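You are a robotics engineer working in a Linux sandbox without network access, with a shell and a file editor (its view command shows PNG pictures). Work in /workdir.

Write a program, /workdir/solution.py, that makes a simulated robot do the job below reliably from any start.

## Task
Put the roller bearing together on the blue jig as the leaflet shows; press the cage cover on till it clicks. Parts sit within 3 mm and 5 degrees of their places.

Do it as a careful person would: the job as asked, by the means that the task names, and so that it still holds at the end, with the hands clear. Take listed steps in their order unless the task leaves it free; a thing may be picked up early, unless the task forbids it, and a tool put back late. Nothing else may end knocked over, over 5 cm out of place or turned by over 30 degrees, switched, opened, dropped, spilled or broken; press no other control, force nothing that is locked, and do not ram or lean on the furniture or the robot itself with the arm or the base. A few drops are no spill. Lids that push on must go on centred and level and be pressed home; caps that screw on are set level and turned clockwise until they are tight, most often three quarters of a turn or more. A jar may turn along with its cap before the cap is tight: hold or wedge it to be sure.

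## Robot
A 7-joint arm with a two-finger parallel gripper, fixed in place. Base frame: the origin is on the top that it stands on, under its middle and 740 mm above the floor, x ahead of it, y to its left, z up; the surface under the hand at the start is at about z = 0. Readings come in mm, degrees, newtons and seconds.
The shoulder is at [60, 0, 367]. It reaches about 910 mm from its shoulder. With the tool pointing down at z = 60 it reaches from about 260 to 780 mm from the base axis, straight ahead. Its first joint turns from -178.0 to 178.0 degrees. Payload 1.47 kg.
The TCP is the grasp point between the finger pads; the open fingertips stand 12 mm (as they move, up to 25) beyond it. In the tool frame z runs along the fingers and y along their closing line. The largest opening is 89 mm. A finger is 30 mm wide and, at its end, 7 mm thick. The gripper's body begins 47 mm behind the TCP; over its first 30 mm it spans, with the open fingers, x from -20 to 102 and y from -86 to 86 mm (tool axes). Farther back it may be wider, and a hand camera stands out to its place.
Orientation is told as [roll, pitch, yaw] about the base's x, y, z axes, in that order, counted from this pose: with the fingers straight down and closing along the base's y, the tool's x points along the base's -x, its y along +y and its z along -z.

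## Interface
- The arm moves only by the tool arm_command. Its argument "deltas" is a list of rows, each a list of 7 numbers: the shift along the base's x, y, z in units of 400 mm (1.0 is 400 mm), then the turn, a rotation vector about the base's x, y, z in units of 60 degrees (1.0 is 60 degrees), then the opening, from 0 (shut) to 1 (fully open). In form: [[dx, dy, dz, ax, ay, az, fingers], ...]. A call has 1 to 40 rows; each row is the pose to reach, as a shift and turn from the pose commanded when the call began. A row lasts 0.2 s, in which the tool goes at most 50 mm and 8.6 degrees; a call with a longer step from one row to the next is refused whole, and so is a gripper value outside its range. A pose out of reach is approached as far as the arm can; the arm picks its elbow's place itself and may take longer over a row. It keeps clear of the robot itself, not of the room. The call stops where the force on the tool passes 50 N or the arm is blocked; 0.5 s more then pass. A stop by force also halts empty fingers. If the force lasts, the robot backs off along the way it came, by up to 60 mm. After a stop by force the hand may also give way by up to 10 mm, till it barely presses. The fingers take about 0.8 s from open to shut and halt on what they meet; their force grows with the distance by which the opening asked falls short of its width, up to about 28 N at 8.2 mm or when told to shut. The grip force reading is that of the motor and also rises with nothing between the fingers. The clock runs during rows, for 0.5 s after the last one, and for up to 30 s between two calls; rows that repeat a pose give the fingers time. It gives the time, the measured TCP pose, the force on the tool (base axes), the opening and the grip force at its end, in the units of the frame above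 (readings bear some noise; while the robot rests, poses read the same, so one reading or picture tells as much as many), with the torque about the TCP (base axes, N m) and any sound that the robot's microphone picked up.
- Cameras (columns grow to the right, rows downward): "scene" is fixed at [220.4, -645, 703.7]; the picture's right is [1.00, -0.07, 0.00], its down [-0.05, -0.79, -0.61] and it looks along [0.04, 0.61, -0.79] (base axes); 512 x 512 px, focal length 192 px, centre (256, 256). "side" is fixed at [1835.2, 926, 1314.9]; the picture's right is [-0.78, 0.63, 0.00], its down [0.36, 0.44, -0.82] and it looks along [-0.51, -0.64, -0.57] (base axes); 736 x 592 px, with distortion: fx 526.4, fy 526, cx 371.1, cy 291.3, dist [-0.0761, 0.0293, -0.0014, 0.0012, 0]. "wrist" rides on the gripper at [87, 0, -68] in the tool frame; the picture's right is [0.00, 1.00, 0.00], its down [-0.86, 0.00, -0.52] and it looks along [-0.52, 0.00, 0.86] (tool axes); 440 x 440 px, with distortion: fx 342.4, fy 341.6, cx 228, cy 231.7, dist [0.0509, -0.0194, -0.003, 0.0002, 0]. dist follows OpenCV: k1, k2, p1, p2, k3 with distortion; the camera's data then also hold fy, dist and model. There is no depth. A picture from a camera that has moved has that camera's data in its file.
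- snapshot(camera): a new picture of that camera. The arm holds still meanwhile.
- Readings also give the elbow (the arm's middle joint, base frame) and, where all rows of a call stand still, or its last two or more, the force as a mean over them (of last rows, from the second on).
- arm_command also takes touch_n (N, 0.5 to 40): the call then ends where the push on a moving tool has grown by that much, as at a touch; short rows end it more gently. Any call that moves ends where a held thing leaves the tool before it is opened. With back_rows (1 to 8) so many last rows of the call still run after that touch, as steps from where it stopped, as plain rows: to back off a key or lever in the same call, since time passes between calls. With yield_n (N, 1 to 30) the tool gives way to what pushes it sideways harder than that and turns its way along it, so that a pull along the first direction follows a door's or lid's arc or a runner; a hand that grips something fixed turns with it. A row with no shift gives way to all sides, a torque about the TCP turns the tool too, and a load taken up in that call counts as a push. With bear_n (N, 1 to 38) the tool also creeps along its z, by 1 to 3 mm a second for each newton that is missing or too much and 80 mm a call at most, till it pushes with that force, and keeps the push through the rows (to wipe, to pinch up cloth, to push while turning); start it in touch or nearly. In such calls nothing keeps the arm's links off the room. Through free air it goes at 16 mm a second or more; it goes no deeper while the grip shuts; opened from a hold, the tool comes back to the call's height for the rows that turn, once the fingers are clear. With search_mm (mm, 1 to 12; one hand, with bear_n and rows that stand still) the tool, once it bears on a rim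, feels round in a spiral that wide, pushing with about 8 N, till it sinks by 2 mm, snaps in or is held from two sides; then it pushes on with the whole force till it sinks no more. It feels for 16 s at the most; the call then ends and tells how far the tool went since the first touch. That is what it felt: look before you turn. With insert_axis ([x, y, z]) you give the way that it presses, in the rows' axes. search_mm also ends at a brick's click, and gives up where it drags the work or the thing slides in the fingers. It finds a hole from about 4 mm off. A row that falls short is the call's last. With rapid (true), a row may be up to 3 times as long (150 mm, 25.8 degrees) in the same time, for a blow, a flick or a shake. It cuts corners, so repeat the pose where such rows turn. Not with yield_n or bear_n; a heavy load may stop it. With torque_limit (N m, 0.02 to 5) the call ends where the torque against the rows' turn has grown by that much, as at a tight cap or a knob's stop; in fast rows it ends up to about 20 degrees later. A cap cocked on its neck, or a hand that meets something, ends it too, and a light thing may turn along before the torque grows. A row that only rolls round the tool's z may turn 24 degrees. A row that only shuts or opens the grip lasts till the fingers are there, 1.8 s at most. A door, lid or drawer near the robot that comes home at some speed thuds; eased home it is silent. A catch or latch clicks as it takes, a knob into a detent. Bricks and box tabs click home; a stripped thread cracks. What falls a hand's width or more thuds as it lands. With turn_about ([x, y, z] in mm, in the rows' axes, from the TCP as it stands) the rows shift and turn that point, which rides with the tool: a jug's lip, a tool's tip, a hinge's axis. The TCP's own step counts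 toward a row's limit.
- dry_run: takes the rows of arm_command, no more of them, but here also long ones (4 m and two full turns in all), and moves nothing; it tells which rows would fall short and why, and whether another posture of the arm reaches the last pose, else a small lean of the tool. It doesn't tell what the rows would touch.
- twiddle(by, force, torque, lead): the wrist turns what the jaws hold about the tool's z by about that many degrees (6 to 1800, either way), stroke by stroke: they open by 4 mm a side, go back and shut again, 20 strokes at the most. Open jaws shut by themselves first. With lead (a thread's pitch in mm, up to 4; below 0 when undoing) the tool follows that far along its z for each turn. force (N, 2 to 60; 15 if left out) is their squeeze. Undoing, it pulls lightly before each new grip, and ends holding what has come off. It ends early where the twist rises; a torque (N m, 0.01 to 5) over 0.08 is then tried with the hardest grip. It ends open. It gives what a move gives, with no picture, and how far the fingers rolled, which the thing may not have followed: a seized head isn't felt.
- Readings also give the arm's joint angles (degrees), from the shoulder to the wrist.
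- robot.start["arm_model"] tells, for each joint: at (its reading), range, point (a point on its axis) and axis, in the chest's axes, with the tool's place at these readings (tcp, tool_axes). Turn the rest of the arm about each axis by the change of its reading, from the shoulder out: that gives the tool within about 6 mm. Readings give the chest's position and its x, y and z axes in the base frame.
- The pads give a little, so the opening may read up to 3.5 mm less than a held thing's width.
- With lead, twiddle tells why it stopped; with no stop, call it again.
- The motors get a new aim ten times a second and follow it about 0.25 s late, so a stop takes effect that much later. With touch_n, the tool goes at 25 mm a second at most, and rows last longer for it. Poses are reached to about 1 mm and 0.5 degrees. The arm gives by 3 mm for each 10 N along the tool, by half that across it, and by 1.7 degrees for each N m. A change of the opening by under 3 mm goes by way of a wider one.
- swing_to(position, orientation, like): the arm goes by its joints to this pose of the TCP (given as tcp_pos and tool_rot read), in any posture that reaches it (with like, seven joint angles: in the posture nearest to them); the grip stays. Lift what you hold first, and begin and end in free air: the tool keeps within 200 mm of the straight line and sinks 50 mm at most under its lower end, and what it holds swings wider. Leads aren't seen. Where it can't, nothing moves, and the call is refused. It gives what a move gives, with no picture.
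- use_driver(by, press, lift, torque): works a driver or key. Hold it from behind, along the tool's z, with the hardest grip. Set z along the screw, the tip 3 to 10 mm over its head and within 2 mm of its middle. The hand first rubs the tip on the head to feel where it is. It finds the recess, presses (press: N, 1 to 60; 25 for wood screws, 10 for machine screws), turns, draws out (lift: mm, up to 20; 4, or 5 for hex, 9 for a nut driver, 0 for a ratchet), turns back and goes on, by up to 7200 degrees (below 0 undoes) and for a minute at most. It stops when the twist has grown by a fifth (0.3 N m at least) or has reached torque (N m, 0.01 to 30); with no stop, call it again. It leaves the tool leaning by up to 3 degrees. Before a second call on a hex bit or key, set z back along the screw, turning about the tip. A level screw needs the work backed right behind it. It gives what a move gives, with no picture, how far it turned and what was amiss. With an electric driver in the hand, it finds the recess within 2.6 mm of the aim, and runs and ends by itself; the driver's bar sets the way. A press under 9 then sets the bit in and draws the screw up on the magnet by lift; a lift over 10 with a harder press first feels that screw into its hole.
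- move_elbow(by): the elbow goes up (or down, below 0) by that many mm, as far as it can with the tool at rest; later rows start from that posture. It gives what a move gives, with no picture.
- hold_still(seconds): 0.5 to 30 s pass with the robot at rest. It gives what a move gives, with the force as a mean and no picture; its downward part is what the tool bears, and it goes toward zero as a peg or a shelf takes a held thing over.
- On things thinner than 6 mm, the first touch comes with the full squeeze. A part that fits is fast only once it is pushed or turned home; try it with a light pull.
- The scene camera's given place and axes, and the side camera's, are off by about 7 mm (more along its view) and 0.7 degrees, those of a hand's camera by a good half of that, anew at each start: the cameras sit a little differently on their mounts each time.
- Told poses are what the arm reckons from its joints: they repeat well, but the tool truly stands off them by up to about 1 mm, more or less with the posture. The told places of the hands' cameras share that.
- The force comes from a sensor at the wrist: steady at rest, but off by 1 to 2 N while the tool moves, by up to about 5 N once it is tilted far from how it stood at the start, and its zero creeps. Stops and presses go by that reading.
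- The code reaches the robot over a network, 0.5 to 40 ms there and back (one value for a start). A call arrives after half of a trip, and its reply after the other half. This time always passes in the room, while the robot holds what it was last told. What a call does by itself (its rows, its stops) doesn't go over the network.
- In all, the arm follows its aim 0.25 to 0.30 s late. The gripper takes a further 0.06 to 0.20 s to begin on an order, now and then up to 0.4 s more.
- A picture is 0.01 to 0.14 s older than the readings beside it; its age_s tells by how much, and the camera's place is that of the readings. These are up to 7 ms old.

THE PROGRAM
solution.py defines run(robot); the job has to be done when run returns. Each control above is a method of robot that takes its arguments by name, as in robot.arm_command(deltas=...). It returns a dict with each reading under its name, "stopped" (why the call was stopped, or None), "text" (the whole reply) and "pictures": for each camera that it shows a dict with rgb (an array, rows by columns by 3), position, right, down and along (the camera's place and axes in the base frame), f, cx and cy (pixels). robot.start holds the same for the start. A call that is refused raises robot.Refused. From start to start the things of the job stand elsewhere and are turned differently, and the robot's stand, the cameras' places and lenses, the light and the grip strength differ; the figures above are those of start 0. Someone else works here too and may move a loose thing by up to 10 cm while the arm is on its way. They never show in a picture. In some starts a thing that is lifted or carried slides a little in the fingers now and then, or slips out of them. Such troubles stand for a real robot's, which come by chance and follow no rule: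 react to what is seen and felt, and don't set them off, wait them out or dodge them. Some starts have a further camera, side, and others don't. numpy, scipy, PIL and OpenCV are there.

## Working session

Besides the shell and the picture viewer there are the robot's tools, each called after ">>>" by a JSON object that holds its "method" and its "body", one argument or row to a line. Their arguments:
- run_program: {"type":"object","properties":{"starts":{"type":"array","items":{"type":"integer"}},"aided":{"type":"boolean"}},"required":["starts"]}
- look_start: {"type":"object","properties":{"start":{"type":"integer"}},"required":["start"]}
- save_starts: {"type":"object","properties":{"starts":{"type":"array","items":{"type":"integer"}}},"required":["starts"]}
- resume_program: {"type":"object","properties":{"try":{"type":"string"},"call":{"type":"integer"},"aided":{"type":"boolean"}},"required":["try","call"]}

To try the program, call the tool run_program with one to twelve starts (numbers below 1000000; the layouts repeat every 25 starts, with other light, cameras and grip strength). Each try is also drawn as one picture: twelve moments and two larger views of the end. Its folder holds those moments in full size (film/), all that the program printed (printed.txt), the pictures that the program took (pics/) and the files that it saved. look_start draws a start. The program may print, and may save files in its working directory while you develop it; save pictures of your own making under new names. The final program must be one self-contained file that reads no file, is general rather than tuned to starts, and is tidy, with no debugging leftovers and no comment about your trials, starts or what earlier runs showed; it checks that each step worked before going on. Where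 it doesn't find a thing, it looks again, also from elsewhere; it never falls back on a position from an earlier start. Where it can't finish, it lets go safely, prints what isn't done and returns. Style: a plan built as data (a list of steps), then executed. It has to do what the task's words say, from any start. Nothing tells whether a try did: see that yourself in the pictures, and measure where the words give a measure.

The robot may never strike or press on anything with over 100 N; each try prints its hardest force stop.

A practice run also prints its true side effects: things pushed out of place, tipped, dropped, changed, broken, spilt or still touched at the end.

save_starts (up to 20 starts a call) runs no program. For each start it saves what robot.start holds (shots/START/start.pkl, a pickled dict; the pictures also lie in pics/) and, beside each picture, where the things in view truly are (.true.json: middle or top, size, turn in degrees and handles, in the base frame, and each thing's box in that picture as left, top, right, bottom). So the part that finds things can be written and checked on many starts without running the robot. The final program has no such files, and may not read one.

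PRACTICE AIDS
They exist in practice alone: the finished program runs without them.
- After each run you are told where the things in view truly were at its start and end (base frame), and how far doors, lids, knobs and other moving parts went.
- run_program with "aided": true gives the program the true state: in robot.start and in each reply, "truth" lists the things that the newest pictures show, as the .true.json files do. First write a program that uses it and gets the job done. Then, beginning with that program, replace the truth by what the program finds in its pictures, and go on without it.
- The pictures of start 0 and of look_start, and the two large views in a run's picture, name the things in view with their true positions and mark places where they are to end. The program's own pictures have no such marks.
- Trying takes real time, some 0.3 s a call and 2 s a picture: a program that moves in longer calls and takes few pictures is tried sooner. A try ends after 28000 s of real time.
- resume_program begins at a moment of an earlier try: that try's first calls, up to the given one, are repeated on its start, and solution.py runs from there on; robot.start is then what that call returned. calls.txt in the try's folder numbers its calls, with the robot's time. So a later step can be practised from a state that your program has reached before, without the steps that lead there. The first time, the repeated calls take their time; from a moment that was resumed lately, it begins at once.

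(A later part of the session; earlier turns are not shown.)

```bash
cd /workdir; ls; wc -l src/*; cat mk.sh; cat src/a_head.py src/b_parts.py src/c_arm.py
```

```text
__pycache__
body.py
cal0.py
cal1.py
chk1.py
dim0.py
e1.py
e2.py
e3.py
e4.py
e5.py
e6.py
e7.py
e8.py
e9.py
ed.py
exp2lib.py
explib.py
lg.sh
mk.sh
mont.py
o0.txt
o1.txt
off.py
pics
pr.sh
pv.py
runs
sh.sh
shots
solution.py
src
src_v1
src_v2
src_v3
src_v4
src_v5
start0
summ.py
surv.pkl
sv.py
t1.py
t10.py
t11.py
t12.py
t13.py
t14.py
t15.py
t16.py
t17.py
t18.py
t19.py
t2.py
t20.py
t21.py
t22.py
t23.py
t24.py
t25.py
t26.py
t27.py
t28.py
t29.py
t3.py
t30.py
t31.py
t32.py
t33.py
t34.py
t35.py
t36.py
t37.py
t4.py
t40.py
t41.py
t42.py
t43.py
t44.py
t45.py
t46.py
t47.py
t48.py
t49.py
t5.py
t50.py
t51.py
t6.py
t7.py
t8.py
t9.py
tb.sh
tri.py
v
vis0.py
   55 src/a_head.py
   73 src/b_parts.py
  206 src/c_arm.py
   71 src/d_view.py
   76 src/dev.py
  102 src/e_find.py
  124 src/f_fit.py
  201 src/g_room.py
  297 src/h_hand.py
  337 src/i_job.py
 1542 total
#!/bin/bash
# mk.sh [final|body]
cd /workdir
if [ "$1" = final ]; then cat src/[a-z]_*.py > solution.py
elif [ "$1" = body ]; then cat src/[a-z]_*.py body.py src/dev.py > solution.py
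else cat src/[a-z]_*.py src/dev.py > solution.py; fi
python -m py_compile solution.py && wc -l solution.py
"""Assembles the roller bearing on the blue jig, in the leaflet's order.

Lengths are in mm, angles in degrees and forces in newtons, in the base frame.
"""
from dataclasses import dataclass, replace
from functools import cached_property
from itertools import product

import cv2
import numpy as np
from scipy.ndimage import gaussian_filter1d, map_coordinates
from scipy.optimize import least_squares
from scipy.spatial.transform import Rotation


class Trouble(Exception):
    """Something went wrong that another attempt may put right."""


# --------------------------------------------------------------------------- geometry

UP = np.array([0.0, 0.0, 1.0])
SHOULDER = np.array([60.0, 0.0, 367.0])


def turn(x=0.0, y=0.0, z=0.0):
    return Rotation.from_rotvec([x, y, z], degrees=True).as_matrix()


def turn_between(axes, other):
    return Rotation.from_matrix(other @ axes.T).as_rotvec(degrees=True)


def heading(yaw):
    return np.array([np.cos(np.radians(yaw)), np.sin(np.radians(yaw)), 0.0])


def bearing(vector):
    return float(np.degrees(np.arctan2(vector[1], vector[0])))


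def wrap(angle, period=360.0):
    return (angle + period / 2) % period - period / 2


def at(point, z):
    return np.array([point[0], point[1], z], float)


def apart(a, b):
    return float(np.hypot(a[0] - b[0], a[1] - b[1]))


def azimuth(point):
    return bearing(point - SHOULDER)


# --------------------------------------------------------------------------- the parts

PLATE, DISC = 12.0, 22.0    # the jig's plate and disc above the table
TRAY = 4.0                  # the floor of the rollers' tray
POST = 11.0                 # its post above the disc
PITCH = 37.5                # radius of the pockets' circle
CARRY = 58.0                # a carried part's underside above the table


def circles(*edges, count=48):
    """Outline of round edges (radius, height): rows of point and outward normal."""
    out = np.array([heading(a) for a in np.arange(count) * 360 / count])
    return np.vstack([np.c_[out * abs(radius) + UP * z, out * np.sign(radius)] for radius, z in edges])


def repeated(rows, count):
    one = np.array(rows, float).reshape(-1, 3)
    return np.vstack([(one @ turn(z=360 / count * k).T).reshape(-1, 6) for k in range(count)])


def prong_tops():
    """Outline of the cage's eight prongs, with a pocket at yaw 0."""
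    rim = [np.r_[heading(a) * radius, heading(a) * side]
           for radius, side in ((43.5, 1), (33.6, -1)) for a in np.linspace(15.5, 29.5, 4)]
    pocket = [np.r_[heading(0) * PITCH + heading(a) * 9.2, -heading(a)] for a in (72, 90, 106, -72, -90, -106)]
    return repeated(rim + pocket, 8)


def barrel_top():
    """Outline of the bright part of a roller that lies along x; the rest of it mirrors the table."""
    return repeated([(8.2, y, -4, 1, 0, 0) for y in np.linspace(-5.4, 5.4, 8)]
                    + [(x, 6.4, -4, 0, 1, 0) for x in np.linspace(-7, 7, 10)], 2)


@dataclass(frozen=True, eq=False)
class Kind:
    name: str
    outline: np.ndarray     # edges of the top face
    radius: float
    height: float
    rests: tuple            # heights of what it may lie on
    seat: float             # its top above the disc, once fitted
    mouth: float            # how far above its seat it meets the parts that guide it
    held: float             # the opening that the hand reads when holding it
    opening: float          # the opening with which the hand goes down on it
    release: float          # the opening with which the hand lets go of it
    depth: float            # how far below its top the fingertips take it
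    bevel: float = 0.0      # width of the bevel on its edges
    least: float = 0.7      # the poorest match of its outline that counts as a sighting
    proof: float = 0.7      # the poorest match that shows it in its place on the jig
    wall: float = 0.0       # radius at which its wall is taken, if not across
    drop: float = 0.0       # how far above its seat the fingers must let it slide on by itself
    spare: float = 2.2      # how much higher it may stop and still settle when let go
    period: float = 0.0     # turn after which it looks the same, if not round


STEEL_RING = circles((32.1, -0.3), (-20.7, -0.4))
FLAT = Kind("flat steel ring", STEEL_RING, radius=32.5, height=5, rests=(18, 0), seat=5, mouth=11,
            held=64.8, opening=76, release=72, depth=4.2, bevel=1.2)
CAGE = Kind("pronged cage", prong_tops(), radius=43.5, height=22, rests=(0,), seat=22, mouth=5,
            held=85.8, opening=88.8, release=88.8, depth=14, least=0.42, proof=0.55, period=45)
ROLLER = Kind("roller", circles((8.25, -0.5), count=40), radius=8.75, height=17, rests=(0, TRAY), seat=22, mouth=17,
              held=17.4, opening=30, release=24, depth=7.5, bevel=1.0, least=0.66, spare=8.5)
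LYING = replace(ROLLER, outline=barrel_top(), height=17.5, depth=13, bevel=0.0, least=0.6, period=180)
INNER = Kind("ribbed inner ring", STEEL_RING, radius=32.5, height=22, rests=(0,), seat=27, mouth=17,
             held=64.4, opening=76, release=72, depth=4.2, bevel=1.2, proof=0.52)
COVER = Kind("cage cover", circles((43.2, -0.8), (-33.8, -0.8)), radius=43.5, height=5, rests=(18, 0), seat=27,
             mouth=5, held=86.8, opening=88.8, release=88.8, depth=4.0, bevel=1.2)
OUTER = Kind("large outer ring", circles((54.5, -0.5), (-47.5, -0.5)), radius=55, height=27, rests=(0,), seat=27,
             mouth=27, held=10.4, opening=26, release=20, depth=23.5, bevel=2.0, wall=50.5, drop=24.3)
ROLLERS = (ROLLER, LYING)


# --------------------------------------------------------------------------- the arm

WIDEST = 88.8
CAMERA_ON_TOOL = np.array([86.5, 0.0, -67.6])
CAMERA_AXES = turn(y=-31.15) @ turn(z=90)
FINGER = ((0, 11.5, 7.5), (12, 16, 10), (35, 17, 15), (58, 17, 30))     # back from the tip, half width, thickness
BOXES = (((-22, 22), 86, (-47, -77)), ((22, 102), 28, (-47, -77)), ((-50, 116), 28, (-83, -125)),
         ((-38, 38), 60, (-90, -130)), ((-50, 50), 50, (-170, -290)))   # linkage, camera, body and wrist
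BODY = np.array([point for x, y, z in BOXES for point in product(np.linspace(*x, 7), np.linspace(-y, y, 7), z)])
DOWNWARD = np.diag([1.0, -1.0, -1.0])
REACH = 636.0           # from the shoulder to the wrist, with the elbow still a little bent


def tip_length(opening):
    """How far the fingertips stand beyond the TCP."""
    return float(np.interp(opening, [0, 10, 18, 30, 50, 65, 75, 86, WIDEST],
                           [24, 24.7, 25, 24.7, 22.8, 19.9, 17.1, 13.2, 12.1]))


def finger_points(opening, side):
    return np.array([(x * half, side * (opening / 2 + y), tip_length(opening) - back)
                     for back, half, thick in FINGER for x in np.linspace(-1, 1, 5) for y in (0, thick)])


@dataclass
class Pose:
    """The TCP, the heading of the camera's side, and the fingers' lean toward that side and across it."""
    pos: np.ndarray
    yaw: float
    lean: float = 0.0
    roll: float = 0.0

    @classmethod
    def of(cls, pos, axes):
        yaw, pitch, roll = Rotation.from_matrix(axes @ DOWNWARD).as_euler("ZYX", degrees=True)
        return cls(pos, yaw, -pitch, roll)

    @cached_property
    def axes(self):
        return Rotation.from_euler("ZYX", [self.yaw, -self.lean, self.roll], degrees=True).as_matrix() @ DOWNWARD

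    @property
    def spin(self):
        return wrap(self.yaw - azimuth(self.pos))

    @property
    def wrist(self):
        flange = self.pos - 247 * self.axes[:, 2]
        aside = np.cross(self.axes[:, 2], np.cross(SHOULDER - flange, self.axes[:, 2]))
        return flange + 76 * aside / np.linalg.norm(aside)

    @property
    def in_reach(self):
        return np.linalg.norm(self.wrist - SHOULDER) < REACH and abs(self.spin) < 166

    def moved(self, shift):
        return replace(self, pos=self.pos + shift)

    def tilted(self, tilt, about):
        return Pose.of(about + turn(*tilt) @ (self.pos - about), turn(*tilt) @ self.axes)

    def back(self, distance):
        return self.moved(-distance * self.axes[:, 2])

    def at_least(self, z):
        return self.moved(UP * max(0, z - self.pos[2]))

    def differs(self, other):
        return np.linalg.norm(self.pos - other.pos) > 0.5 or np.abs(self.axes - other.axes).max() > 0.01

    def carry(self, points):
        return self.pos + points @ self.axes.T

    def fingers(self, opening):
        return self.carry(np.vstack([finger_points(opening, side) for side in (1, -1)]))

    def forearm(self):
        half = np.linalg.norm(self.wrist - SHOULDER) / 2
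        elbow = (self.wrist + SHOULDER) / 2 + UP * np.sqrt(max(0, 322 ** 2 - half ** 2))
        return np.linspace(self.wrist, elbow, 8)


def outward(angle, radius, z, lean=0.0):
    return Pose(at(SHOULDER, z) + heading(angle) * radius, angle, lean)


def between(a, b, step=45.0):
    """Poses on the straight way from a to b, a row apart, within the last joint's range."""
    swing = wrap(azimuth(b.pos) - azimuth(a.pos)) + b.spin - a.spin
    shift, turns = b.pos - a.pos, np.array([swing, b.lean - a.lean, b.roll - a.roll])
    angle = np.linalg.norm(turns) + abs(turns[2]) / 2
    count = int(max(1, np.ceil(np.linalg.norm(shift) / step), np.ceil(angle / 7.5)))
    return [Pose(a.pos + shift * k, *([a.yaw, a.lean, a.roll] + turns * k)) for k in np.arange(1, count + 1) / count]


class Arm:
    """Moves to poses in the base frame. Rows count from the pose last commanded, which is kept as the aim."""

    def __init__(self, robot):
        self.robot = robot
        self.reading = robot.start
        self.aim, self.aim_axes = self.tcp, self.axes
        self.opening = min(WIDEST, robot.start["grip_width"])
        self.held, self.clicks = 0.0, 0

    @property
    def tcp(self):
        return np.array(self.reading["tcp_pos"], float)

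    @property
    def axes(self):
        told = Rotation.from_euler("xyz", self.reading["tool_rot"], degrees=True)
        return told.as_matrix() @ np.diag([-1.0, 1.0, -1.0])

    @property
    def pose(self):
        return Pose.of(self.aim, self.aim_axes)

    @property
    def width(self):
        return self.reading["grip_width"]

    @property
    def is_wound(self):
        """Whether the elbow has strayed sideways or the wrist has flipped over."""
        joints = self.reading["joint angles"]
        return abs(joints[2]) > 30 or abs(joints[4]) > 90

    def rows(self, poses):
        """Rows for a chain of poses; a turn that grows past half a circle keeps its sense."""
        rows, turned = [], np.zeros(3)
        for pose in poses:
            short = turn_between(self.aim_axes, pose.axes)
            long = short * (1 - 360 / max(np.linalg.norm(short), 1e-6))
            turned = min(short, long, key=lambda way: np.linalg.norm(way - turned))
            rows.append(np.r_[(pose.pos - self.aim) / 400, turned / 60, self.opening / WIDEST].tolist())
        return rows

    def send(self, rows, **options):
        """Runs rows; tells whether they ran to their end."""
        self.reading = self.robot.arm_command(deltas=rows, **options)
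        self.clicks += any(sound in str(self.reading.get("heard")) for sound in ("snap", "click"))
        if self.width < self.held - 3:
            self.held = 0.0
            self.trust_reading()
            raise Trouble("the part slipped out of the fingers")
        return not self.reading["stopped"] and not any("out of reach" in key for key in self.reading)

    def trust_reading(self, share=1.0):
        """Draws the aim toward the reading, so that errors in keeping it don't add up."""
        self.aim = self.aim + share * (self.tcp - self.aim)
        self.aim_axes = turn(*share * turn_between(self.aim_axes, self.axes)) @ self.aim_axes

    def can_follow(self, poses):
        rows = self.rows(poses[::-len(poses) // 20][::-1])
        try:
            return "fall short" not in self.robot.dry_run(deltas=rows)["text"]
        except self.robot.Refused:
            return False

    def follow(self, poses):
        poses = poses + poses[-1:]
        for first in range(0, len(poses), 20):
            part = poses[first:first + 20]
            if not self.send(self.rows(part)):
                self.trust_reading()
                raise Trouble(f"the arm stopped on its way: {self.reading['stopped'] or 'out of reach'}")
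            self.aim, self.aim_axes = part[-1].pos, part[-1].axes

    def move(self, pose, step=45.0):
        self.follow(between(self.pose, pose, step))

    def approach(self, pose):
        """Comes exactly to a pose close by. The joints ignore tiny steps, so each try has a short run-up."""
        for _ in range(3):
            self.follow(between(self.pose, pose.back(6), 12) + [pose.back(3), pose])
            miss = np.abs(self.tcp - pose.pos).max()
            self.trust_reading(0.4 if miss < 1 else 0.9)
            if miss < 0.45:
                break

    def press_to(self, pose, force=4.0):
        """Goes slowly to a pose close by, or till a touch; tells how far short of it the hand is."""
        length = np.linalg.norm(pose.pos - self.aim)
        way = (pose.pos - self.aim) / length
        poses = between(self.pose, pose, length / max(1, length // 2.3) + 1e-6)
        done = self.send(self.rows(poses + poses[-1:]), touch_n=force)
        short = float((pose.pos - self.tcp) @ way)
        self.aim, self.aim_axes = pose.pos - way * (0 if done else short), pose.axes
        return short

    def grip(self, opening):
        self.opening, self.held = float(np.clip(opening, 0, WIDEST)), 0.0
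        self.send([[0, 0, 0, 0, 0, 0, self.opening / WIDEST]])
        self.held = self.width if opening == 0 else 0.0

    def swing(self, pose):
        """Goes by the joints into the posture with the elbow up; for moves high in free air."""
        told = Rotation.from_matrix(pose.axes @ np.diag([-1.0, 1.0, -1.0])).as_euler("xyz", degrees=True)
        self.reading = self.robot.swing_to(position=pose.pos.tolist(), orientation=told.tolist(),
                                           like=[azimuth(pose.pos), 0, 0, 120, 0, 60, -pose.spin])
        self.aim, self.aim_axes = pose.pos, pose.axes
        if np.linalg.norm(self.tcp - self.aim) > 2:
            self.trust_reading()
```

```bash
cd /workdir; cat src/i_job.py
```

```text
# --------------------------------------------------------------------------- the job

# Looks at the jig that tell the camera's mount: spin, shift along the tool's x and y, height over the disc.
JIG_LOOKS = ((0, -20, 0, 190), (0, 30, 60, 130), (0, -60, -55, 130), (-80, -10, 0, 75), (-160, -10, 0, 100),
             (-80, 20, 0, 130), (80, -10, 0, 100), (160, -10, 0, 75), (80, -30, 30, 130), (0, 0, 0, 50))
# Shifts along the tool's x and y for a part that doesn't go in where it is aimed.
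PROBES = ((0, 0), (0, 0), (1.1, 0), (-1.1, 0), (0, 1.1), (0, -1.1), (2.2, 0), (-2.2, 0))


class Job:
    """The steps of the assembly; each one checks its own result and raises Trouble if it is amiss."""

    def __init__(self, robot):
        self.hand = Hand(robot)
        self.arm = self.hand.arm
        self.wanted = [CAGE, OUTER, COVER, INNER, FLAT, ROLLER, LYING]
        self.views = self.cage = self.lost_at = None
        self.filled, self.blocked = [], []      # the cage's pockets with a roller standing in or lying on them
        self.unsure = False

    @property
    def room(self):
        return self.hand.room

    @property
    def next_pocket(self):
        return next(k for k in (*self.blocked, *range(8)) if k not in self.filled)

    def survey(self):
        self.views = self.hand.overview()
        seen = [(jig, view) for view in self.views for jig in [spot_jig(view)] if jig]
        if not seen:
            raise Trouble("the jig isn't to be seen")
        jig, view = max(seen, key=lambda pair: pair[0].score - apart(pair[0].top, pair[1].aim(DISC)) / 2000)
        image, shown = view.on_plane(grid(at(jig.top, 0), 200, 4))
        table_colour = np.median(image[shown > 0], 0)[1:]
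        self.hand.room = Room(np.r_[jig.pose[:5], jig_yaw(view, jig.top)], table_colour)
        self.room.map(self.views)

    def measure_jig(self):
        """Finds the jig and the camera's mount from looks all round, and the height by a touch on the post."""
        hand, room = self.hand, self.room
        views = []
        for spin, x, y, z in JIG_LOOKS:
            yaw = azimuth(room.jig[:3]) + spin
            hand.travel(Pose(room.jig[:3] + turn(z=yaw) @ [x, y, z], yaw))
            views.append(hand.look())
            if len(views) == 1:
                jig = spot_jig(views[0])
                if jig is None:
                    raise Trouble("the jig isn't where it seemed to be")
                room.jig = np.r_[jig.pose[:5], jig_yaw(views[0], jig.top)]
        jig, mount = calibrate(views, room.jig, np.zeros(6), (24, 12, 6, 3))
        post = Pose(jig.top + UP * (POST + tip_length(0)), yaw)
        self.arm.grip(0)
        self.arm.approach(post.moved(UP * 9))
        if not 2 < self.arm.press_to(post.moved(-UP * 5), 3) < 9:
            raise Trouble("the post isn't at the height where it seemed to be")
        jig.pose[2] = self.arm.tcp[2] - tip_length(0) - POST
        hand.withdraw()
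        jig, hand.mount = calibrate(views, jig.pose, mount, (4, 2, 2))
        if jig.score < 0.75:
            raise Trouble("the jig's pictures don't agree")
        room.jig = jig.pose
        self.cage = jig.pose + [0, 0, CAGE.seat, 0, 0, 0]

    def list_parts(self):
        for view in self.views:
            view.mount(self.hand.mount)
        self.room.map(self.views)
        self.room.take_stock(self.views, self.wanted)

    def search(self, kind, place):
        """Takes stock round the place where a part went missing, from three sides."""
        self.arm.grip(WIDEST)
        out = np.clip(apart(place, SHOULDER) - 40, 300, 640)
        lean = np.interp(apart(place, SHOULDER), [200, 400], [3, 31])
        views = []
        for aside in (-60, 0, 60):
            self.hand.travel(outward(azimuth(place) + np.degrees(aside / out), out, 300, lean))
            views.append(self.hand.look())
        self.room.take_stock(views, self.wanted)
        if kind not in ROLLERS:
            self.room.find_askew(kind, views, place)

    def fetch(self, kind):
        """Ends with the part held level."""
        hand, room, searched = self.hand, self.room, False
        if self.lost_at is not None and not hand.hold:
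            self.search(kind, self.lost_at)
        for _ in range(12):
            if hand.hold and hand.hold.is_level:
                self.lost_at = None
                return
            if hand.hold:
                hand.set_down()
            part = max((part for part in room.parts if part.kind.name == kind.name), default=None,
                       key=lambda part: part.score - 0.3 * room.doubts(part))
            if not searched and (part is None or room.doubts(part) > 2):
                self.views, searched = hand.overview(), True
                self.list_parts()
            elif part:
                if self.arm.is_wound:
                    hand.unwind()
                room.missed.append(part.top)
                if hand.take(part, room.doubts(part) - 1):
                    room.missed.pop()
                else:
                    room.parts.remove(part)
                    hand.withdraw()
                    self.search(kind, part.top)
        raise Trouble(f"no {kind.name} is to be found")

    def place_of(self, kind, cage):
        """Where the part's top belongs if the cage has this pose."""
        if kind is ROLLER:
            return self.pocket(cage, self.next_pocket)
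        return at(self.room.jig if kind in (FLAT, CAGE) else cage, self.room.jig[2] + kind.seat)

    def pocket(self, cage, index):
        return at(cage[:3] + heading(cage[5] + 45 * index) * PITCH, self.room.jig[2] + ROLLER.seat)

    def yaw_for(self, kind):
        """The hand's heading for fitting a part, with the least twist of the wrist."""
        top, yaws = self.place_of(kind, self.cage), self.room.jig[5] + 45 * np.arange(8)
        if kind is ROLLER:
            yaws = bearing(top - self.cage[:3]) + np.array([90, -90])
        elif kind is CAGE:
            yaws -= bearing(Pose(top, 0, self.hand.hold.lean).axes @ self.hand.hold.axes[:, 0])
        elif kind is COVER:
            yaws += 22.5
        return min(yaws, key=lambda yaw: abs(wrap(yaw - azimuth(top))))

    def check_hold(self, view):
        """Takes in how the part sits in the fingers; tells whether it is fit to go in like that.

        The flat pads leave it little play, so where it seems to have shifted far, it has slid down or tipped.
        """
        kind = self.hand.hold.kind
        known = self.hand.hold.part_pose(view.tcp, view.tool_axes)
        found = refine(kind, [view], known, [2, 2, 0, 0, 0, 2], (7, 4, 3))
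        print("   hold", kind.name, ((found.top - known[:3]) @ view.tool_axes).round(2), round(found.score, 2))
        if found.score < 0.55 or apart(found.top, known) > 1.2:
            tip = 0 if kind in (ROLLER, CAGE) else 5
            guesses = (known + np.r_[0, 0, -slide, view.tool_axes[:2, 1] * tip * share, 0]
                       for slide, share in ((1.5, 0), (4.5, 0), (7.5, 0), (0, 1.4), (0, -1.4)))
            moved = max((refine(kind, [view], guess, [0.2, 0.2, 3, tip, tip, 2], (9, 5, 3, 3)) for guess in guesses),
                        key=lambda other: other.score)
            print("   slid", ((moved.top - known[:3]) @ view.tool_axes).round(2), moved.pose[3:5].round(1), round(moved.score, 2))
            if moved.score > found.score - 0.1:
                found = moved
        if found.score > 0.45:
            self.hand.hold = Hold.of(found, view.tcp, view.tool_axes)
        return found.score > 0.45 and self.hand.hold.is_level

    def find_cage(self, view):
        found = refine(CAGE, [view], self.cage, [1.5, 1.5, 0, 0, 0, 2], (6, 3, 2))
        print("   cage", (found.pose - self.room.jig)[[0, 1, 5]].round(2), round(found.score, 2))
        if found.score > 0.55:
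            self.cage = found.pose

    def insert(self, kind):
        """Lowers the held part into the cage as it stands, and on the way down draws it to the jig's middle."""
        hand, arm = self.hand, self.arm
        for probe in PROBES:
            above = at(self.place_of(kind, self.cage), CARRY + kind.height + 1)
            hand.travel(hand.hold.hand_at(above, self.yaw_for(kind)))
            view = hand.look()
            if not kind.wall and not self.check_hold(view):
                break
            if kind is ROLLER:
                self.find_cage(view)
            home = hand.hold.hand_at(self.place_of(kind, self.cage), self.yaw_for(kind))
            home = home.moved(home.axes[:, :2] @ probe)
            arm.approach(home.moved(UP * (kind.mouth + 3)))
            if kind not in (ROLLER, INNER):
                arm.press_to(home.moved(UP * (kind.drop or -2.5)), 7)
            elif arm.press_to(home.moved(UP * (kind.mouth - 5)), 5) < 2:
                true = np.r_[self.cage[:5] if kind is ROLLER else self.room.jig[:5], self.room.jig[5]]
                home = home.moved(self.place_of(kind, true) - self.place_of(kind, self.cage))
                arm.press_to(home.moved(-UP * 2.5), 7)
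            print("   short", round(arm.tcp[2] - home.pos[2] - kind.drop, 2))
            if arm.tcp[2] - home.pos[2] < kind.drop + kind.spare:
                if kind is COVER:
                    arm.press_to(arm.pose.moved(-UP * 5), 10)
                return hand.let_go()
            hand.withdraw()
        else:
            self.blocked = [self.next_pocket] if kind is ROLLER else []
        hand.set_down()
        raise Trouble(f"the {kind.name} doesn't go in as it is held")

    def clear_pocket(self):
        """Lifts off a roller that lies across the next pocket, and puts it on the table."""
        hand, arm = self.hand, self.arm
        top = self.place_of(ROLLER, self.cage)
        grasp = Pose(top + UP * (tip_length(ROLLER.held) - 6), self.yaw_for(ROLLER))
        self.blocked.pop(0)
        arm.grip(ROLLER.opening + 8)
        hand.travel(grasp.moved(UP * 35))
        arm.press_to(grasp)
        arm.grip(0)
        if abs(arm.width - ROLLER.held - 2) < 5:
            hand.hold = Hold.of(Sighting(np.r_[top + UP * 10, 0, 0, 0], 1.0, ROLLER), arm.tcp, arm.axes)
            hand.withdraw()
            hand.set_down()
        else:
            arm.grip(arm.width + 8)
            hand.withdraw()
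            self.lost_at = self.room.jig[:3]

    def look_at_jig(self):
        yaw = azimuth(self.room.jig[:3]) + np.clip(self.arm.pose.spin, -90, 90)
        self.hand.travel(Pose(self.room.jig[:3] + UP * 135 - heading(yaw) * 40, yaw))
        return self.hand.look()

    def is_fitted(self, kind, count):
        """Whether a look at the jig shows the part in its place, or so many rollers."""
        view = self.look_at_jig()
        if kind is ROLLER:
            self.find_cage(view)
            pockets = [self.pocket(self.cage, k) for k in range(8)]
            self.filled = [k for k in range(8) if shows_roller(view, pockets[k])]
            self.blocked = [k for k in range(8) if k not in self.filled
                            and (k in self.blocked or not shows_floor(view, pockets[k], self.room.table_colour))]
            return len(self.filled) >= count
        seat = self.room.jig + [0, 0, kind.seat, 0, 0, 0]
        found = refine(kind, [view], seat, [2, 2, 0, 0, 0, 3], (7, 4, 3))
        print("   seated", kind.name, (found.pose - seat)[[0, 1, 5]].round(2), round(support(found, [view]), 2))
        if support(found, [view]) < kind.proof or apart(found.top, seat) > 2.6 or abs(found.pose[5] - seat[5]) > 4:
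            return False
        if kind is CAGE:
            self.cage = found.pose
        if kind is INNER:       # the last two rings have to suit both it and the cage
            self.find_cage(view)
            self.cage[:2] = (self.cage[:2] + found.top[:2]) / 2
        return True

    def fit(self, kind, count=1):
        """Fetches a part and puts it in its place, unless it has come to rest there already."""
        if self.hand.hold or not self.unsure or not self.is_fitted(kind, count):
            if self.blocked and not self.hand.hold:
                self.clear_pocket()
            self.fetch(kind)
            self.insert(kind)
            if not self.is_fitted(kind, count):
                self.lost_at = self.room.jig[:3]
                raise Trouble(f"the {kind.name} isn't in its place")
        self.unsure, self.lost_at = False, None
        self.room.built = np.maximum(self.room.built, (kind.radius + 3, kind.seat))
        if kind is not ROLLER or count == 8:
            self.wanted = [other for other in self.wanted if other.name != kind.name]

    def press_round(self, kind, force):
        """Presses on a ring's top with the shut fingertips, at four places; tells how high it stands at the most."""
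        hand, arm, jig = self.hand, self.arm, self.room.jig
        arm.grip(0)
        heights = []
        for angle in azimuth(jig[:3]) + np.array([0, 180, 90, 270]):
            yaw = azimuth(jig[:3]) + 90 * (abs(wrap(angle - azimuth(jig[:3]), 180)) < 45)
            home = Pose(jig[:3] + heading(angle) * (kind.radius - 2) + UP * (kind.seat + tip_length(0)), yaw)
            hand.travel(home.moved(UP * 20))
            heights.append(arm.press_to(home.moved(-UP * 6), force) - 6)
            arm.move(home.moved(UP * 20), 10)
        print("   round", np.round(heights, 2))
        return max(heights)

    def hear_click(self):
        if not self.arm.clicks:
            self.press_round(COVER, 15)
        if not self.arm.clicks:
            raise Trouble("the cover didn't click")

    def feel_outer_ring(self):
        if self.press_round(OUTER, 5) > 2:
            raise Trouble("the outer ring stands too high")

    def recover(self):
        """Gets the hand clear after a trouble, and notes where it has lost a part."""
        hand, arm = self.hand, self.arm
        if self.room is None:
            return
        self.unsure = True
        if hand.hold and abs(arm.width - hand.hold.kind.held) > 3:
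            hand.hold, self.lost_at = None, arm.tcp
        if not hand.hold and arm.opening == 0:
            arm.grip(arm.width + 8)
        hand.withdraw()

    def leave(self):
        """Puts down what the hand holds and takes it away from the work."""
        if self.hand.hold:
            self.hand.set_down()
        self.hand.withdraw()
        self.hand.travel(outward(azimuth(self.room.jig[:3]), 380, 220))


PLAN = [("look over the table", Job.survey, ()),
        ("measure the jig", Job.measure_jig, ()),
        ("find the parts", Job.list_parts, ()),
        ("lay the flat steel ring over the post", Job.fit, (FLAT,)),
        ("set the cage round it", Job.fit, (CAGE,)),
        *((f"stand roller {count} in a pocket", Job.fit, (ROLLER, count)) for count in range(1, 9)),
        ("lower the inner ring between the rollers", Job.fit, (INNER,)),
        ("press the cage cover on", Job.fit, (COVER,)),
        ("make sure that the cover has clicked", Job.hear_click, ()),
        ("lower the outer ring over the rollers", Job.fit, (OUTER,)),
        ("make sure that the outer ring is down", Job.feel_outer_ring, ()),
        ("take the hand away", Job.leave, ())]
ATTEMPTS = 8


def attempt(job, name, step, arguments):
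    """Runs a step, and again after a trouble; tells whether it worked."""
    for number in range(ATTEMPTS):
        try:
            if number:
                job.recover()
            step(job, *arguments)
            return True
        except (Trouble, job.hand.robot.Refused) as trouble:
            print(f"{name}: {trouble}")
    return False


def run(robot):
    job = Job(robot)
    for number, step in enumerate(PLAN):
        print("==", step[0])
        if not attempt(job, *step):
            print("Not done:", "; ".join(name for name, _, _ in PLAN[number:]))
            if job.cage is not None:
                attempt(job, *PLAN[-1])
            return
    print("The bearing is assembled.")
```

```bash
cd /workdir; cat src/d_view.py src/e_find.py src/f_fit.py
```

```text
# --------------------------------------------------------------------------- pictures

class View:
    """A wrist picture with its camera's pose, as brightness and two colour ratios (logarithms)."""

    def __init__(self, picture, offset, opening, mount):
        self.lens = picture
        told = np.array([picture["right"], picture["down"], picture["along"]], float).T
        self.told_axes = Rotation.from_matrix(told).as_matrix()
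        self.told_pos = np.array(picture["position"], float) - offset
        self.tool_axes = self.told_axes @ CAMERA_AXES.T
        self.tcp = self.told_pos - self.tool_axes @ CAMERA_ON_TOOL
        red, green, blue = np.log(picture["rgb"].astype(np.float32) + 12).transpose(2, 0, 1)
        self.image = np.dstack([(red + green + blue) / 6, red - green, blue - green])
        self.mount(mount)
        self.open = self.beside_fingers(opening)

    def mount(self, error):
        """Corrects the told pose by the mount's error: a shift and a turn in the camera's axes."""
        self.pos = self.told_pos + self.told_axes @ error[:3]
        self.axes = self.told_axes @ turn(*error[3:])

    def project(self, points):
        local = (points - self.pos) @ self.axes
        x, y = np.moveaxis(np.clip(local[..., :2] / np.maximum(local[..., 2:], 1), -2, 2), -1, 0)
        k1, k2, p1, p2, k3 = self.lens["dist"]
        r2 = np.minimum(x * x + y * y, 1.5)
        gain = 1 + r2 * (k1 + r2 * (k2 + r2 * k3))
        return np.stack([self.lens["f"] * (x * gain + 2 * p1 * x * y + p2 * (r2 + 2 * x * x)) + self.lens["cx"],
                         self.lens["fy"] * (y * gain + 2 * p2 * x * y + p1 * (r2 + 2 * y * y)) + self.lens["cy"]], -1)

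    def beside_fingers(self, opening):
        """Mask of the pixels that the fingers leave free."""
        mask = np.zeros(self.image.shape[:2], np.uint8)
        mask[3:-3, 3:-3] = 1
        for side in (1, -1):
            corners = finger_points(opening - 1.4, side) + UP
            pixels = self.project(self.tcp + corners @ self.tool_axes.T)
            cv2.fillConvexPoly(mask, cv2.convexHull(pixels.round().astype(np.int32)), 0)
        return mask

    def sees(self, pixels):
        return map_coordinates(self.open, [pixels[..., 1], pixels[..., 0]], order=0) > 0

    def on_plane(self, points):
        """The picture at a grid of points, and which of them it shows."""
        pixels = self.project(points).astype(np.float32)
        return (cv2.remap(self.image, pixels, None, cv2.INTER_LINEAR, borderMode=cv2.BORDER_REPLICATE),
                cv2.remap(self.open, pixels, None, cv2.INTER_NEAREST).astype(np.float32))

    def meets(self, point, z):
        """Where the line of sight through a point has the height z."""
        return self.pos + (point - self.pos) * (z - self.pos[2]) / (point[2] - self.pos[2])

    def aim(self, z):
        """The point at height z in the middle of the picture."""
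        return self.meets(self.pos + self.axes[:, 2], z)


def grid(centre, half, step):
    span = np.arange(-round(half / step), round(half / step) + 1) * step
    x, y = np.meshgrid(centre[0] + span, centre[1] + span)
    return np.dstack([x, y, np.full_like(x, centre[2])])


def placed(outline, pose):
    """Points and normals of an outline at a pose: x, y, z, tilt about x and y, yaw."""
    axes = turn(pose[3], pose[4]) @ turn(z=pose[5])
    return outline[:, :3] @ axes.T + pose[:3], outline[:, 3:] @ axes.T


# --------------------------------------------------------------------------- finding things

# Colour ratios of the materials, counted from the table's, which takes out the light's cast.
TABLE, STEEL, BRASS, WOOD, BLUE = (0, 0), (0.31, 0.16), (0.55, -0.45), (0.52, -0.12), (-0.09, 0.6)


def likeness(colours, material, spread=0.11):
    return np.exp(-np.sum((colours - np.float32(material)) ** 2, -1) / (2 * spread ** 2))


class Plane:
    """A picture as it would look face on if all that it shows lay in one plane."""

    def __init__(self, view, centre, half, tilt=(0, 0)):
        self.step = max(0.4, np.linalg.norm(view.pos - centre) / view.lens["f"])
        self.points = centre + grid([0, 0, 0], half, self.step) @ turn(*tilt).T
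        self.middle = (len(self.points) // 2,) * 2
        self.image, self.shown = view.on_plane(self.points)
        smooth = cv2.GaussianBlur(self.image, (0, 0), 0.7)
        dx, dy = (cv2.Sobel(smooth, cv2.CV_32F, *order, scale=1 / 8) for order in ((1, 0), (0, 1)))
        xx, yy, xy = (cv2.GaussianBlur((a * b).sum(2), (0, 0), 0.7) for a, b in ((dx, dx), (dy, dy), (dx, dy)))
        strength = (xx + yy + 4e-4) / np.maximum(self.shown, 1e-6)
        self.edge = (xx - yy) / strength, 2 * xy / strength

    def gather(self, layer, points, weights=1.0):
        """At each place, the mean of a layer over the points laid round that place."""
        reach = int(np.abs(points[:, :2]).max() / self.step) + 2
        kernel = np.zeros((2 * reach + 1,) * 2, np.float32)
        cell, rest = np.divmod(points[:, :2] / self.step + reach, 1)
        for corner in product((0, 1), repeat=2):
            share = np.prod(np.where(corner, rest, 1 - rest), 1)
            np.add.at(kernel, tuple((cell + corner).astype(int).T[::-1]), weights * share / len(points))
        return cv2.filter2D(layer, -1, kernel, borderType=cv2.BORDER_CONSTANT)

    def mean(self, layer, points):
        return self.gather(layer * self.shown, points) / np.maximum(self.gather(self.shown, points), 0.3)

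    def match(self, outline, yaw=0.0):
        """At each place, how well the picture's edges run along an outline (1 is best)."""
        points, normals = placed(outline, [0, 0, 0, 0, 0, yaw])
        double = 2 * np.arctan2(normals[:, 1], normals[:, 0])
        along = self.gather(self.edge[0], points, np.cos(double)) + self.gather(self.edge[1], points, np.sin(double))
        return along / np.maximum(self.gather(self.shown, points), 0.8)

    def best_match(self, kind):
        """At each place, the best match of a kind of part, and the yaw that gives it."""
        yaws = np.arange(0, kind.period, min(10, kind.period / 9)) if kind.period else np.zeros(1)
        scores = np.array([self.match(kind.outline, yaw) for yaw in yaws])
        return scores.max(0), yaws[scores.argmax(0)]

    def peaks(self, score, least):
        tops = (score == cv2.dilate(score, np.ones((9, 9)))) & (score > least)
        return sorted(zip(*np.nonzero(tops)), key=lambda cell: -score[cell])[:40]


@dataclass(eq=False)
class Sighting:
    pose: np.ndarray        # of the top face: x, y, z, tilt about x and y, yaw
    score: float
    kind: Kind = None

    @property
    def top(self):
        return self.pose[:3]

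    @property
    def tilt(self):
        return float(np.hypot(*self.pose[3:5]))


def spot_jig(view):
    """The jig's dark disc with the white post, or None."""
    plane = Plane(view, view.aim(DISC), 300)
    score = plane.match(circles((58, 0), count=120))
    light = plane.image[..., 0]
    post = plane.mean(light, circles((4, 0), (9, 0))) - plane.mean(light, circles((35, 0), (50, 0)))
    cells = plane.peaks(score * (post > 0.1), 0.5)
    return Sighting(np.r_[plane.points[cells[0]], 0, 0, 0], score[cells[0]]) if cells else None


def spot(kind, view, centre, half, table_colour, level_known):
    """Where a picture shows this kind of part with its top at the height of centre, best first."""
    plane = Plane(view, centre, half + kind.radius + 14)
    colours = plane.image[..., 1:] - table_colour
    score, yaw = plane.best_match(kind)
    if kind in ROLLERS:
        score *= plane.mean(likeness(colours, STEEL), circles((2, 0), (5, 0))) > 0.4
        score *= plane.mean(likeness(colours, STEEL), circles((13, 0))) < 0.5
    elif kind in (FLAT, INNER, COVER) and not level_known:
        beside = circles((16, 0), (26, 0)) if kind is COVER else circles((38, 0), (43, 0))
        on_wood = plane.mean(likeness(colours, WOOD), beside) > 0.3
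        score *= on_wood == (centre[2] - kind.height > 9)
    return [Sighting(np.r_[plane.points[cell], 0, 0, yaw[cell]], score[cell], kind)
            for cell in plane.peaks(score, kind.least) if apart(plane.points[cell], centre) < half * 1.42]


def jig_yaw(view, disc):
    """The heading of the edges of the jig's square plate."""
    plane = Plane(view, disc - UP * (DISC - PLATE), 100)
    square = repeated([(x, y, 0, 1, 0, 0) for x in np.linspace(67, 73, 5) for y in np.linspace(-62, 62, 16)], 4)
    return max(range(-44, 46, 2), key=lambda yaw: plane.match(square, yaw)[plane.middle])


# --------------------------------------------------------------------------- measuring things

def trace(view, points, normals, reach):
    """Pixels of the strongest edge within reach of each outline point, their normals, and which are clear."""
    pixels = view.project(points)
    along = view.project(points + 0.01 * np.cross(normals, UP)) - pixels
    across = np.c_[-along[:, 1], along[:, 0]] / (np.linalg.norm(along, axis=1, keepdims=True) + 1e-12)
    across *= np.sign(np.sum(across * (view.project(points + 0.01 * normals) - pixels), 1, keepdims=True))
    steps = np.arange(-reach - 2, reach + 2.1, 0.25)
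    line = pixels[:, None] + steps[:, None] * across[:, None]
    profile = cv2.remap(view.image, line.astype(np.float32), None, cv2.INTER_LINEAR)
    slope = 4 * np.linalg.norm(gaussian_filter1d(profile, 2.5, axis=1, order=1, mode="nearest"), axis=2)
    crest = (slope >= np.roll(slope, 1, 1)) & (slope > np.roll(slope, -1, 1)) & (np.abs(steps) <= reach)
    best = np.argmax(crest * slope * np.exp(-0.5 * (steps / reach) ** 2), 1).clip(1, len(steps) - 2)
    before, peak, after = (slope[np.arange(len(best)), best + k] for k in (-1, 0, 1))
    shift = steps[best] + np.clip((before - after) / np.minimum(before - 2 * peak + after, -1e-9) / 8, -0.25, 0.25)
    shown = view.sees(line[:, 0]) & view.sees(line[:, -1])
    return pixels + shift[:, None] * across, across, shown, crest.any(1) & (peak > 0.02)


def fit_edges(views, model, start, spread, reaches, bevel=0.0):
    """Adjusts a model's figures till its outline lies on the edges; also tells the share that does.

    Where a bevel shows as two edges, either may be the stronger, so such points count for less.
    """
    start, spread = np.r_[start, 0.0], np.r_[spread, 0.15]
    free = spread > 0

    def figures(change):
        full = start.copy()
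        full[free] += change * spread[free]
        return full

    def misses(change):
        *now, blur = figures(change)
        return np.concatenate([np.sum((edge - view.project(model(np.array(now), view)[0])) * across, 1) - blur
                               for view, (edge, across, _, _) in zip(views, traced)])

    change = np.zeros(free.sum())
    for reach in reaches:
        traced, doubt = [], []
        for view in views:
            points, normals = model(figures(change)[:-1], view)
            traced.append(trace(view, points, normals, reach))
            width = view.project(points + bevel * (normals - UP)) - view.project(points)
            doubt.append(np.abs(np.sum(width * traced[-1][1], 1)))
        shown, clear = (np.concatenate([one[k] for one in traced]) for k in (2, 3))
        doubt = np.concatenate(doubt)
        weight = shown * clear / (1 + doubt ** 2)
        change = least_squares(lambda c: np.r_[misses(c) * weight, c * 0.4], change,
                               loss="soft_l1", f_scale=0.4, max_nfev=12).x
    hits = shown & clear & (np.abs(misses(change)) < 1 + doubt / 2)
    return figures(change)[:-1], float(hits.sum() / max(shown.sum(), 0.3 * len(shown)))


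def refine(kind, views, pose, spread, reaches=(5, 3, 3)):
    """A part's exact pose, from a guess and how far off each of its figures may be."""
    spread = np.multiply(spread, [1, 1, 1, 1, 1, kind.period > 0])
    found = fit_edges(views, lambda now, view: placed(kind.outline, now), pose, spread, reaches, kind.bevel)
    return Sighting(*found, kind)


def refine_freely(kind, views, pose, reaches=(8, 4, 3)):
    """A ring's pose, with its height and tilt; a tilt too slight to be told from none counts as none."""
    found = refine(kind, views, pose, [3, 3, 5, 6, 6, 3], reaches)
    if found.tilt < 2.5:
        found = refine(kind, views, found.pose * [1, 1, 1, 0, 0, 1], [3, 3, 3, 0, 0, 3], (4, 3))
    return found


def support(ring, views):
    """How well the pictures' edges run along a ring's outline; unlike the share of hits, grain adds nothing to it."""
    planes = (Plane(view, ring.top, ring.kind.radius + 8, ring.pose[3:5]) for view in views)
    return float(np.mean([cv2.dilate(plane.match(ring.kind.outline, ring.pose[5]), None)[plane.middle]
                          for plane in planes]))


def spot_askew(kind, view, centre):
    """Where a picture hints at a ring near a point of the table, at any height, best first."""
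    hints = []
    for level in range(4, 60, 10):
        plane = Plane(view, centre + UP * (level + kind.height), 90 + kind.radius)
        score, yaw = plane.best_match(kind)
        hints += [Sighting(np.r_[plane.points[cell], 0, 0, yaw[cell]], score[cell], kind)
                  for cell in plane.peaks(score, 0.2)[:4]]
    return sorted(hints, key=lambda hint: -hint.score)


def shows_roller(view, top):
    """Whether a roller's round, even end face is at this place."""
    found = refine(ROLLER, [view], np.r_[top, 0, 0, 0], [1, 1, 0, 0, 0, 0], (3, 2))
    face, _ = view.on_plane(placed(circles((2, 0), (4, 0), (6, 0)), found.pose)[0][None])
    return found.score > 0.55 and face[0].std(0).sum() < 0.12


def shows_floor(view, top, table_colour):
    """Whether nothing hides the brass floor of the pocket whose mouth is at this place."""
    floor, _ = view.on_plane(top + circles((2, -ROLLER.height), (4, -ROLLER.height))[None, :, :3])
    colours = floor[0, :, 1:] - table_colour
    return np.mean(likeness(colours, BRASS, 1) > likeness(colours, STEEL, 1)) > 0.6


JIG_EDGES = np.vstack([circles((19.6, 8.9), (57.8, -1.15)),
                       repeated([[69.25, y, -11.5, 1, 0, 0] for y in np.linspace(-60, 60, 12)], 4)])
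JIG_SIDES = np.repeat([8.9, 7.85, 8.0], 48)


def jig_outline(disc, view):
    """The silhouettes of post, disc and plate, for the pose of the disc's top."""
    points, normals = placed(JIG_EDGES, disc)
    facing = np.sum(normals * (view.pos - points), 1) > 0
    return points - np.outer(facing * JIG_SIDES, UP), normals


def calibrate(views, disc, mount, reaches):
    """The pose of the jig's disc, whose height is known, and the error of the camera's mount."""
    def model(now, view):
        view.mount(now[6:])
        return jig_outline(now[:6], view)

    found, share = fit_edges(views, model, np.r_[disc, mount], [5, 5, 0, 0, 0, 3, 6, 6, 8, 0.7, 0.7, 0.7], reaches)
    return Sighting(found[:6], share), found[6:]
```

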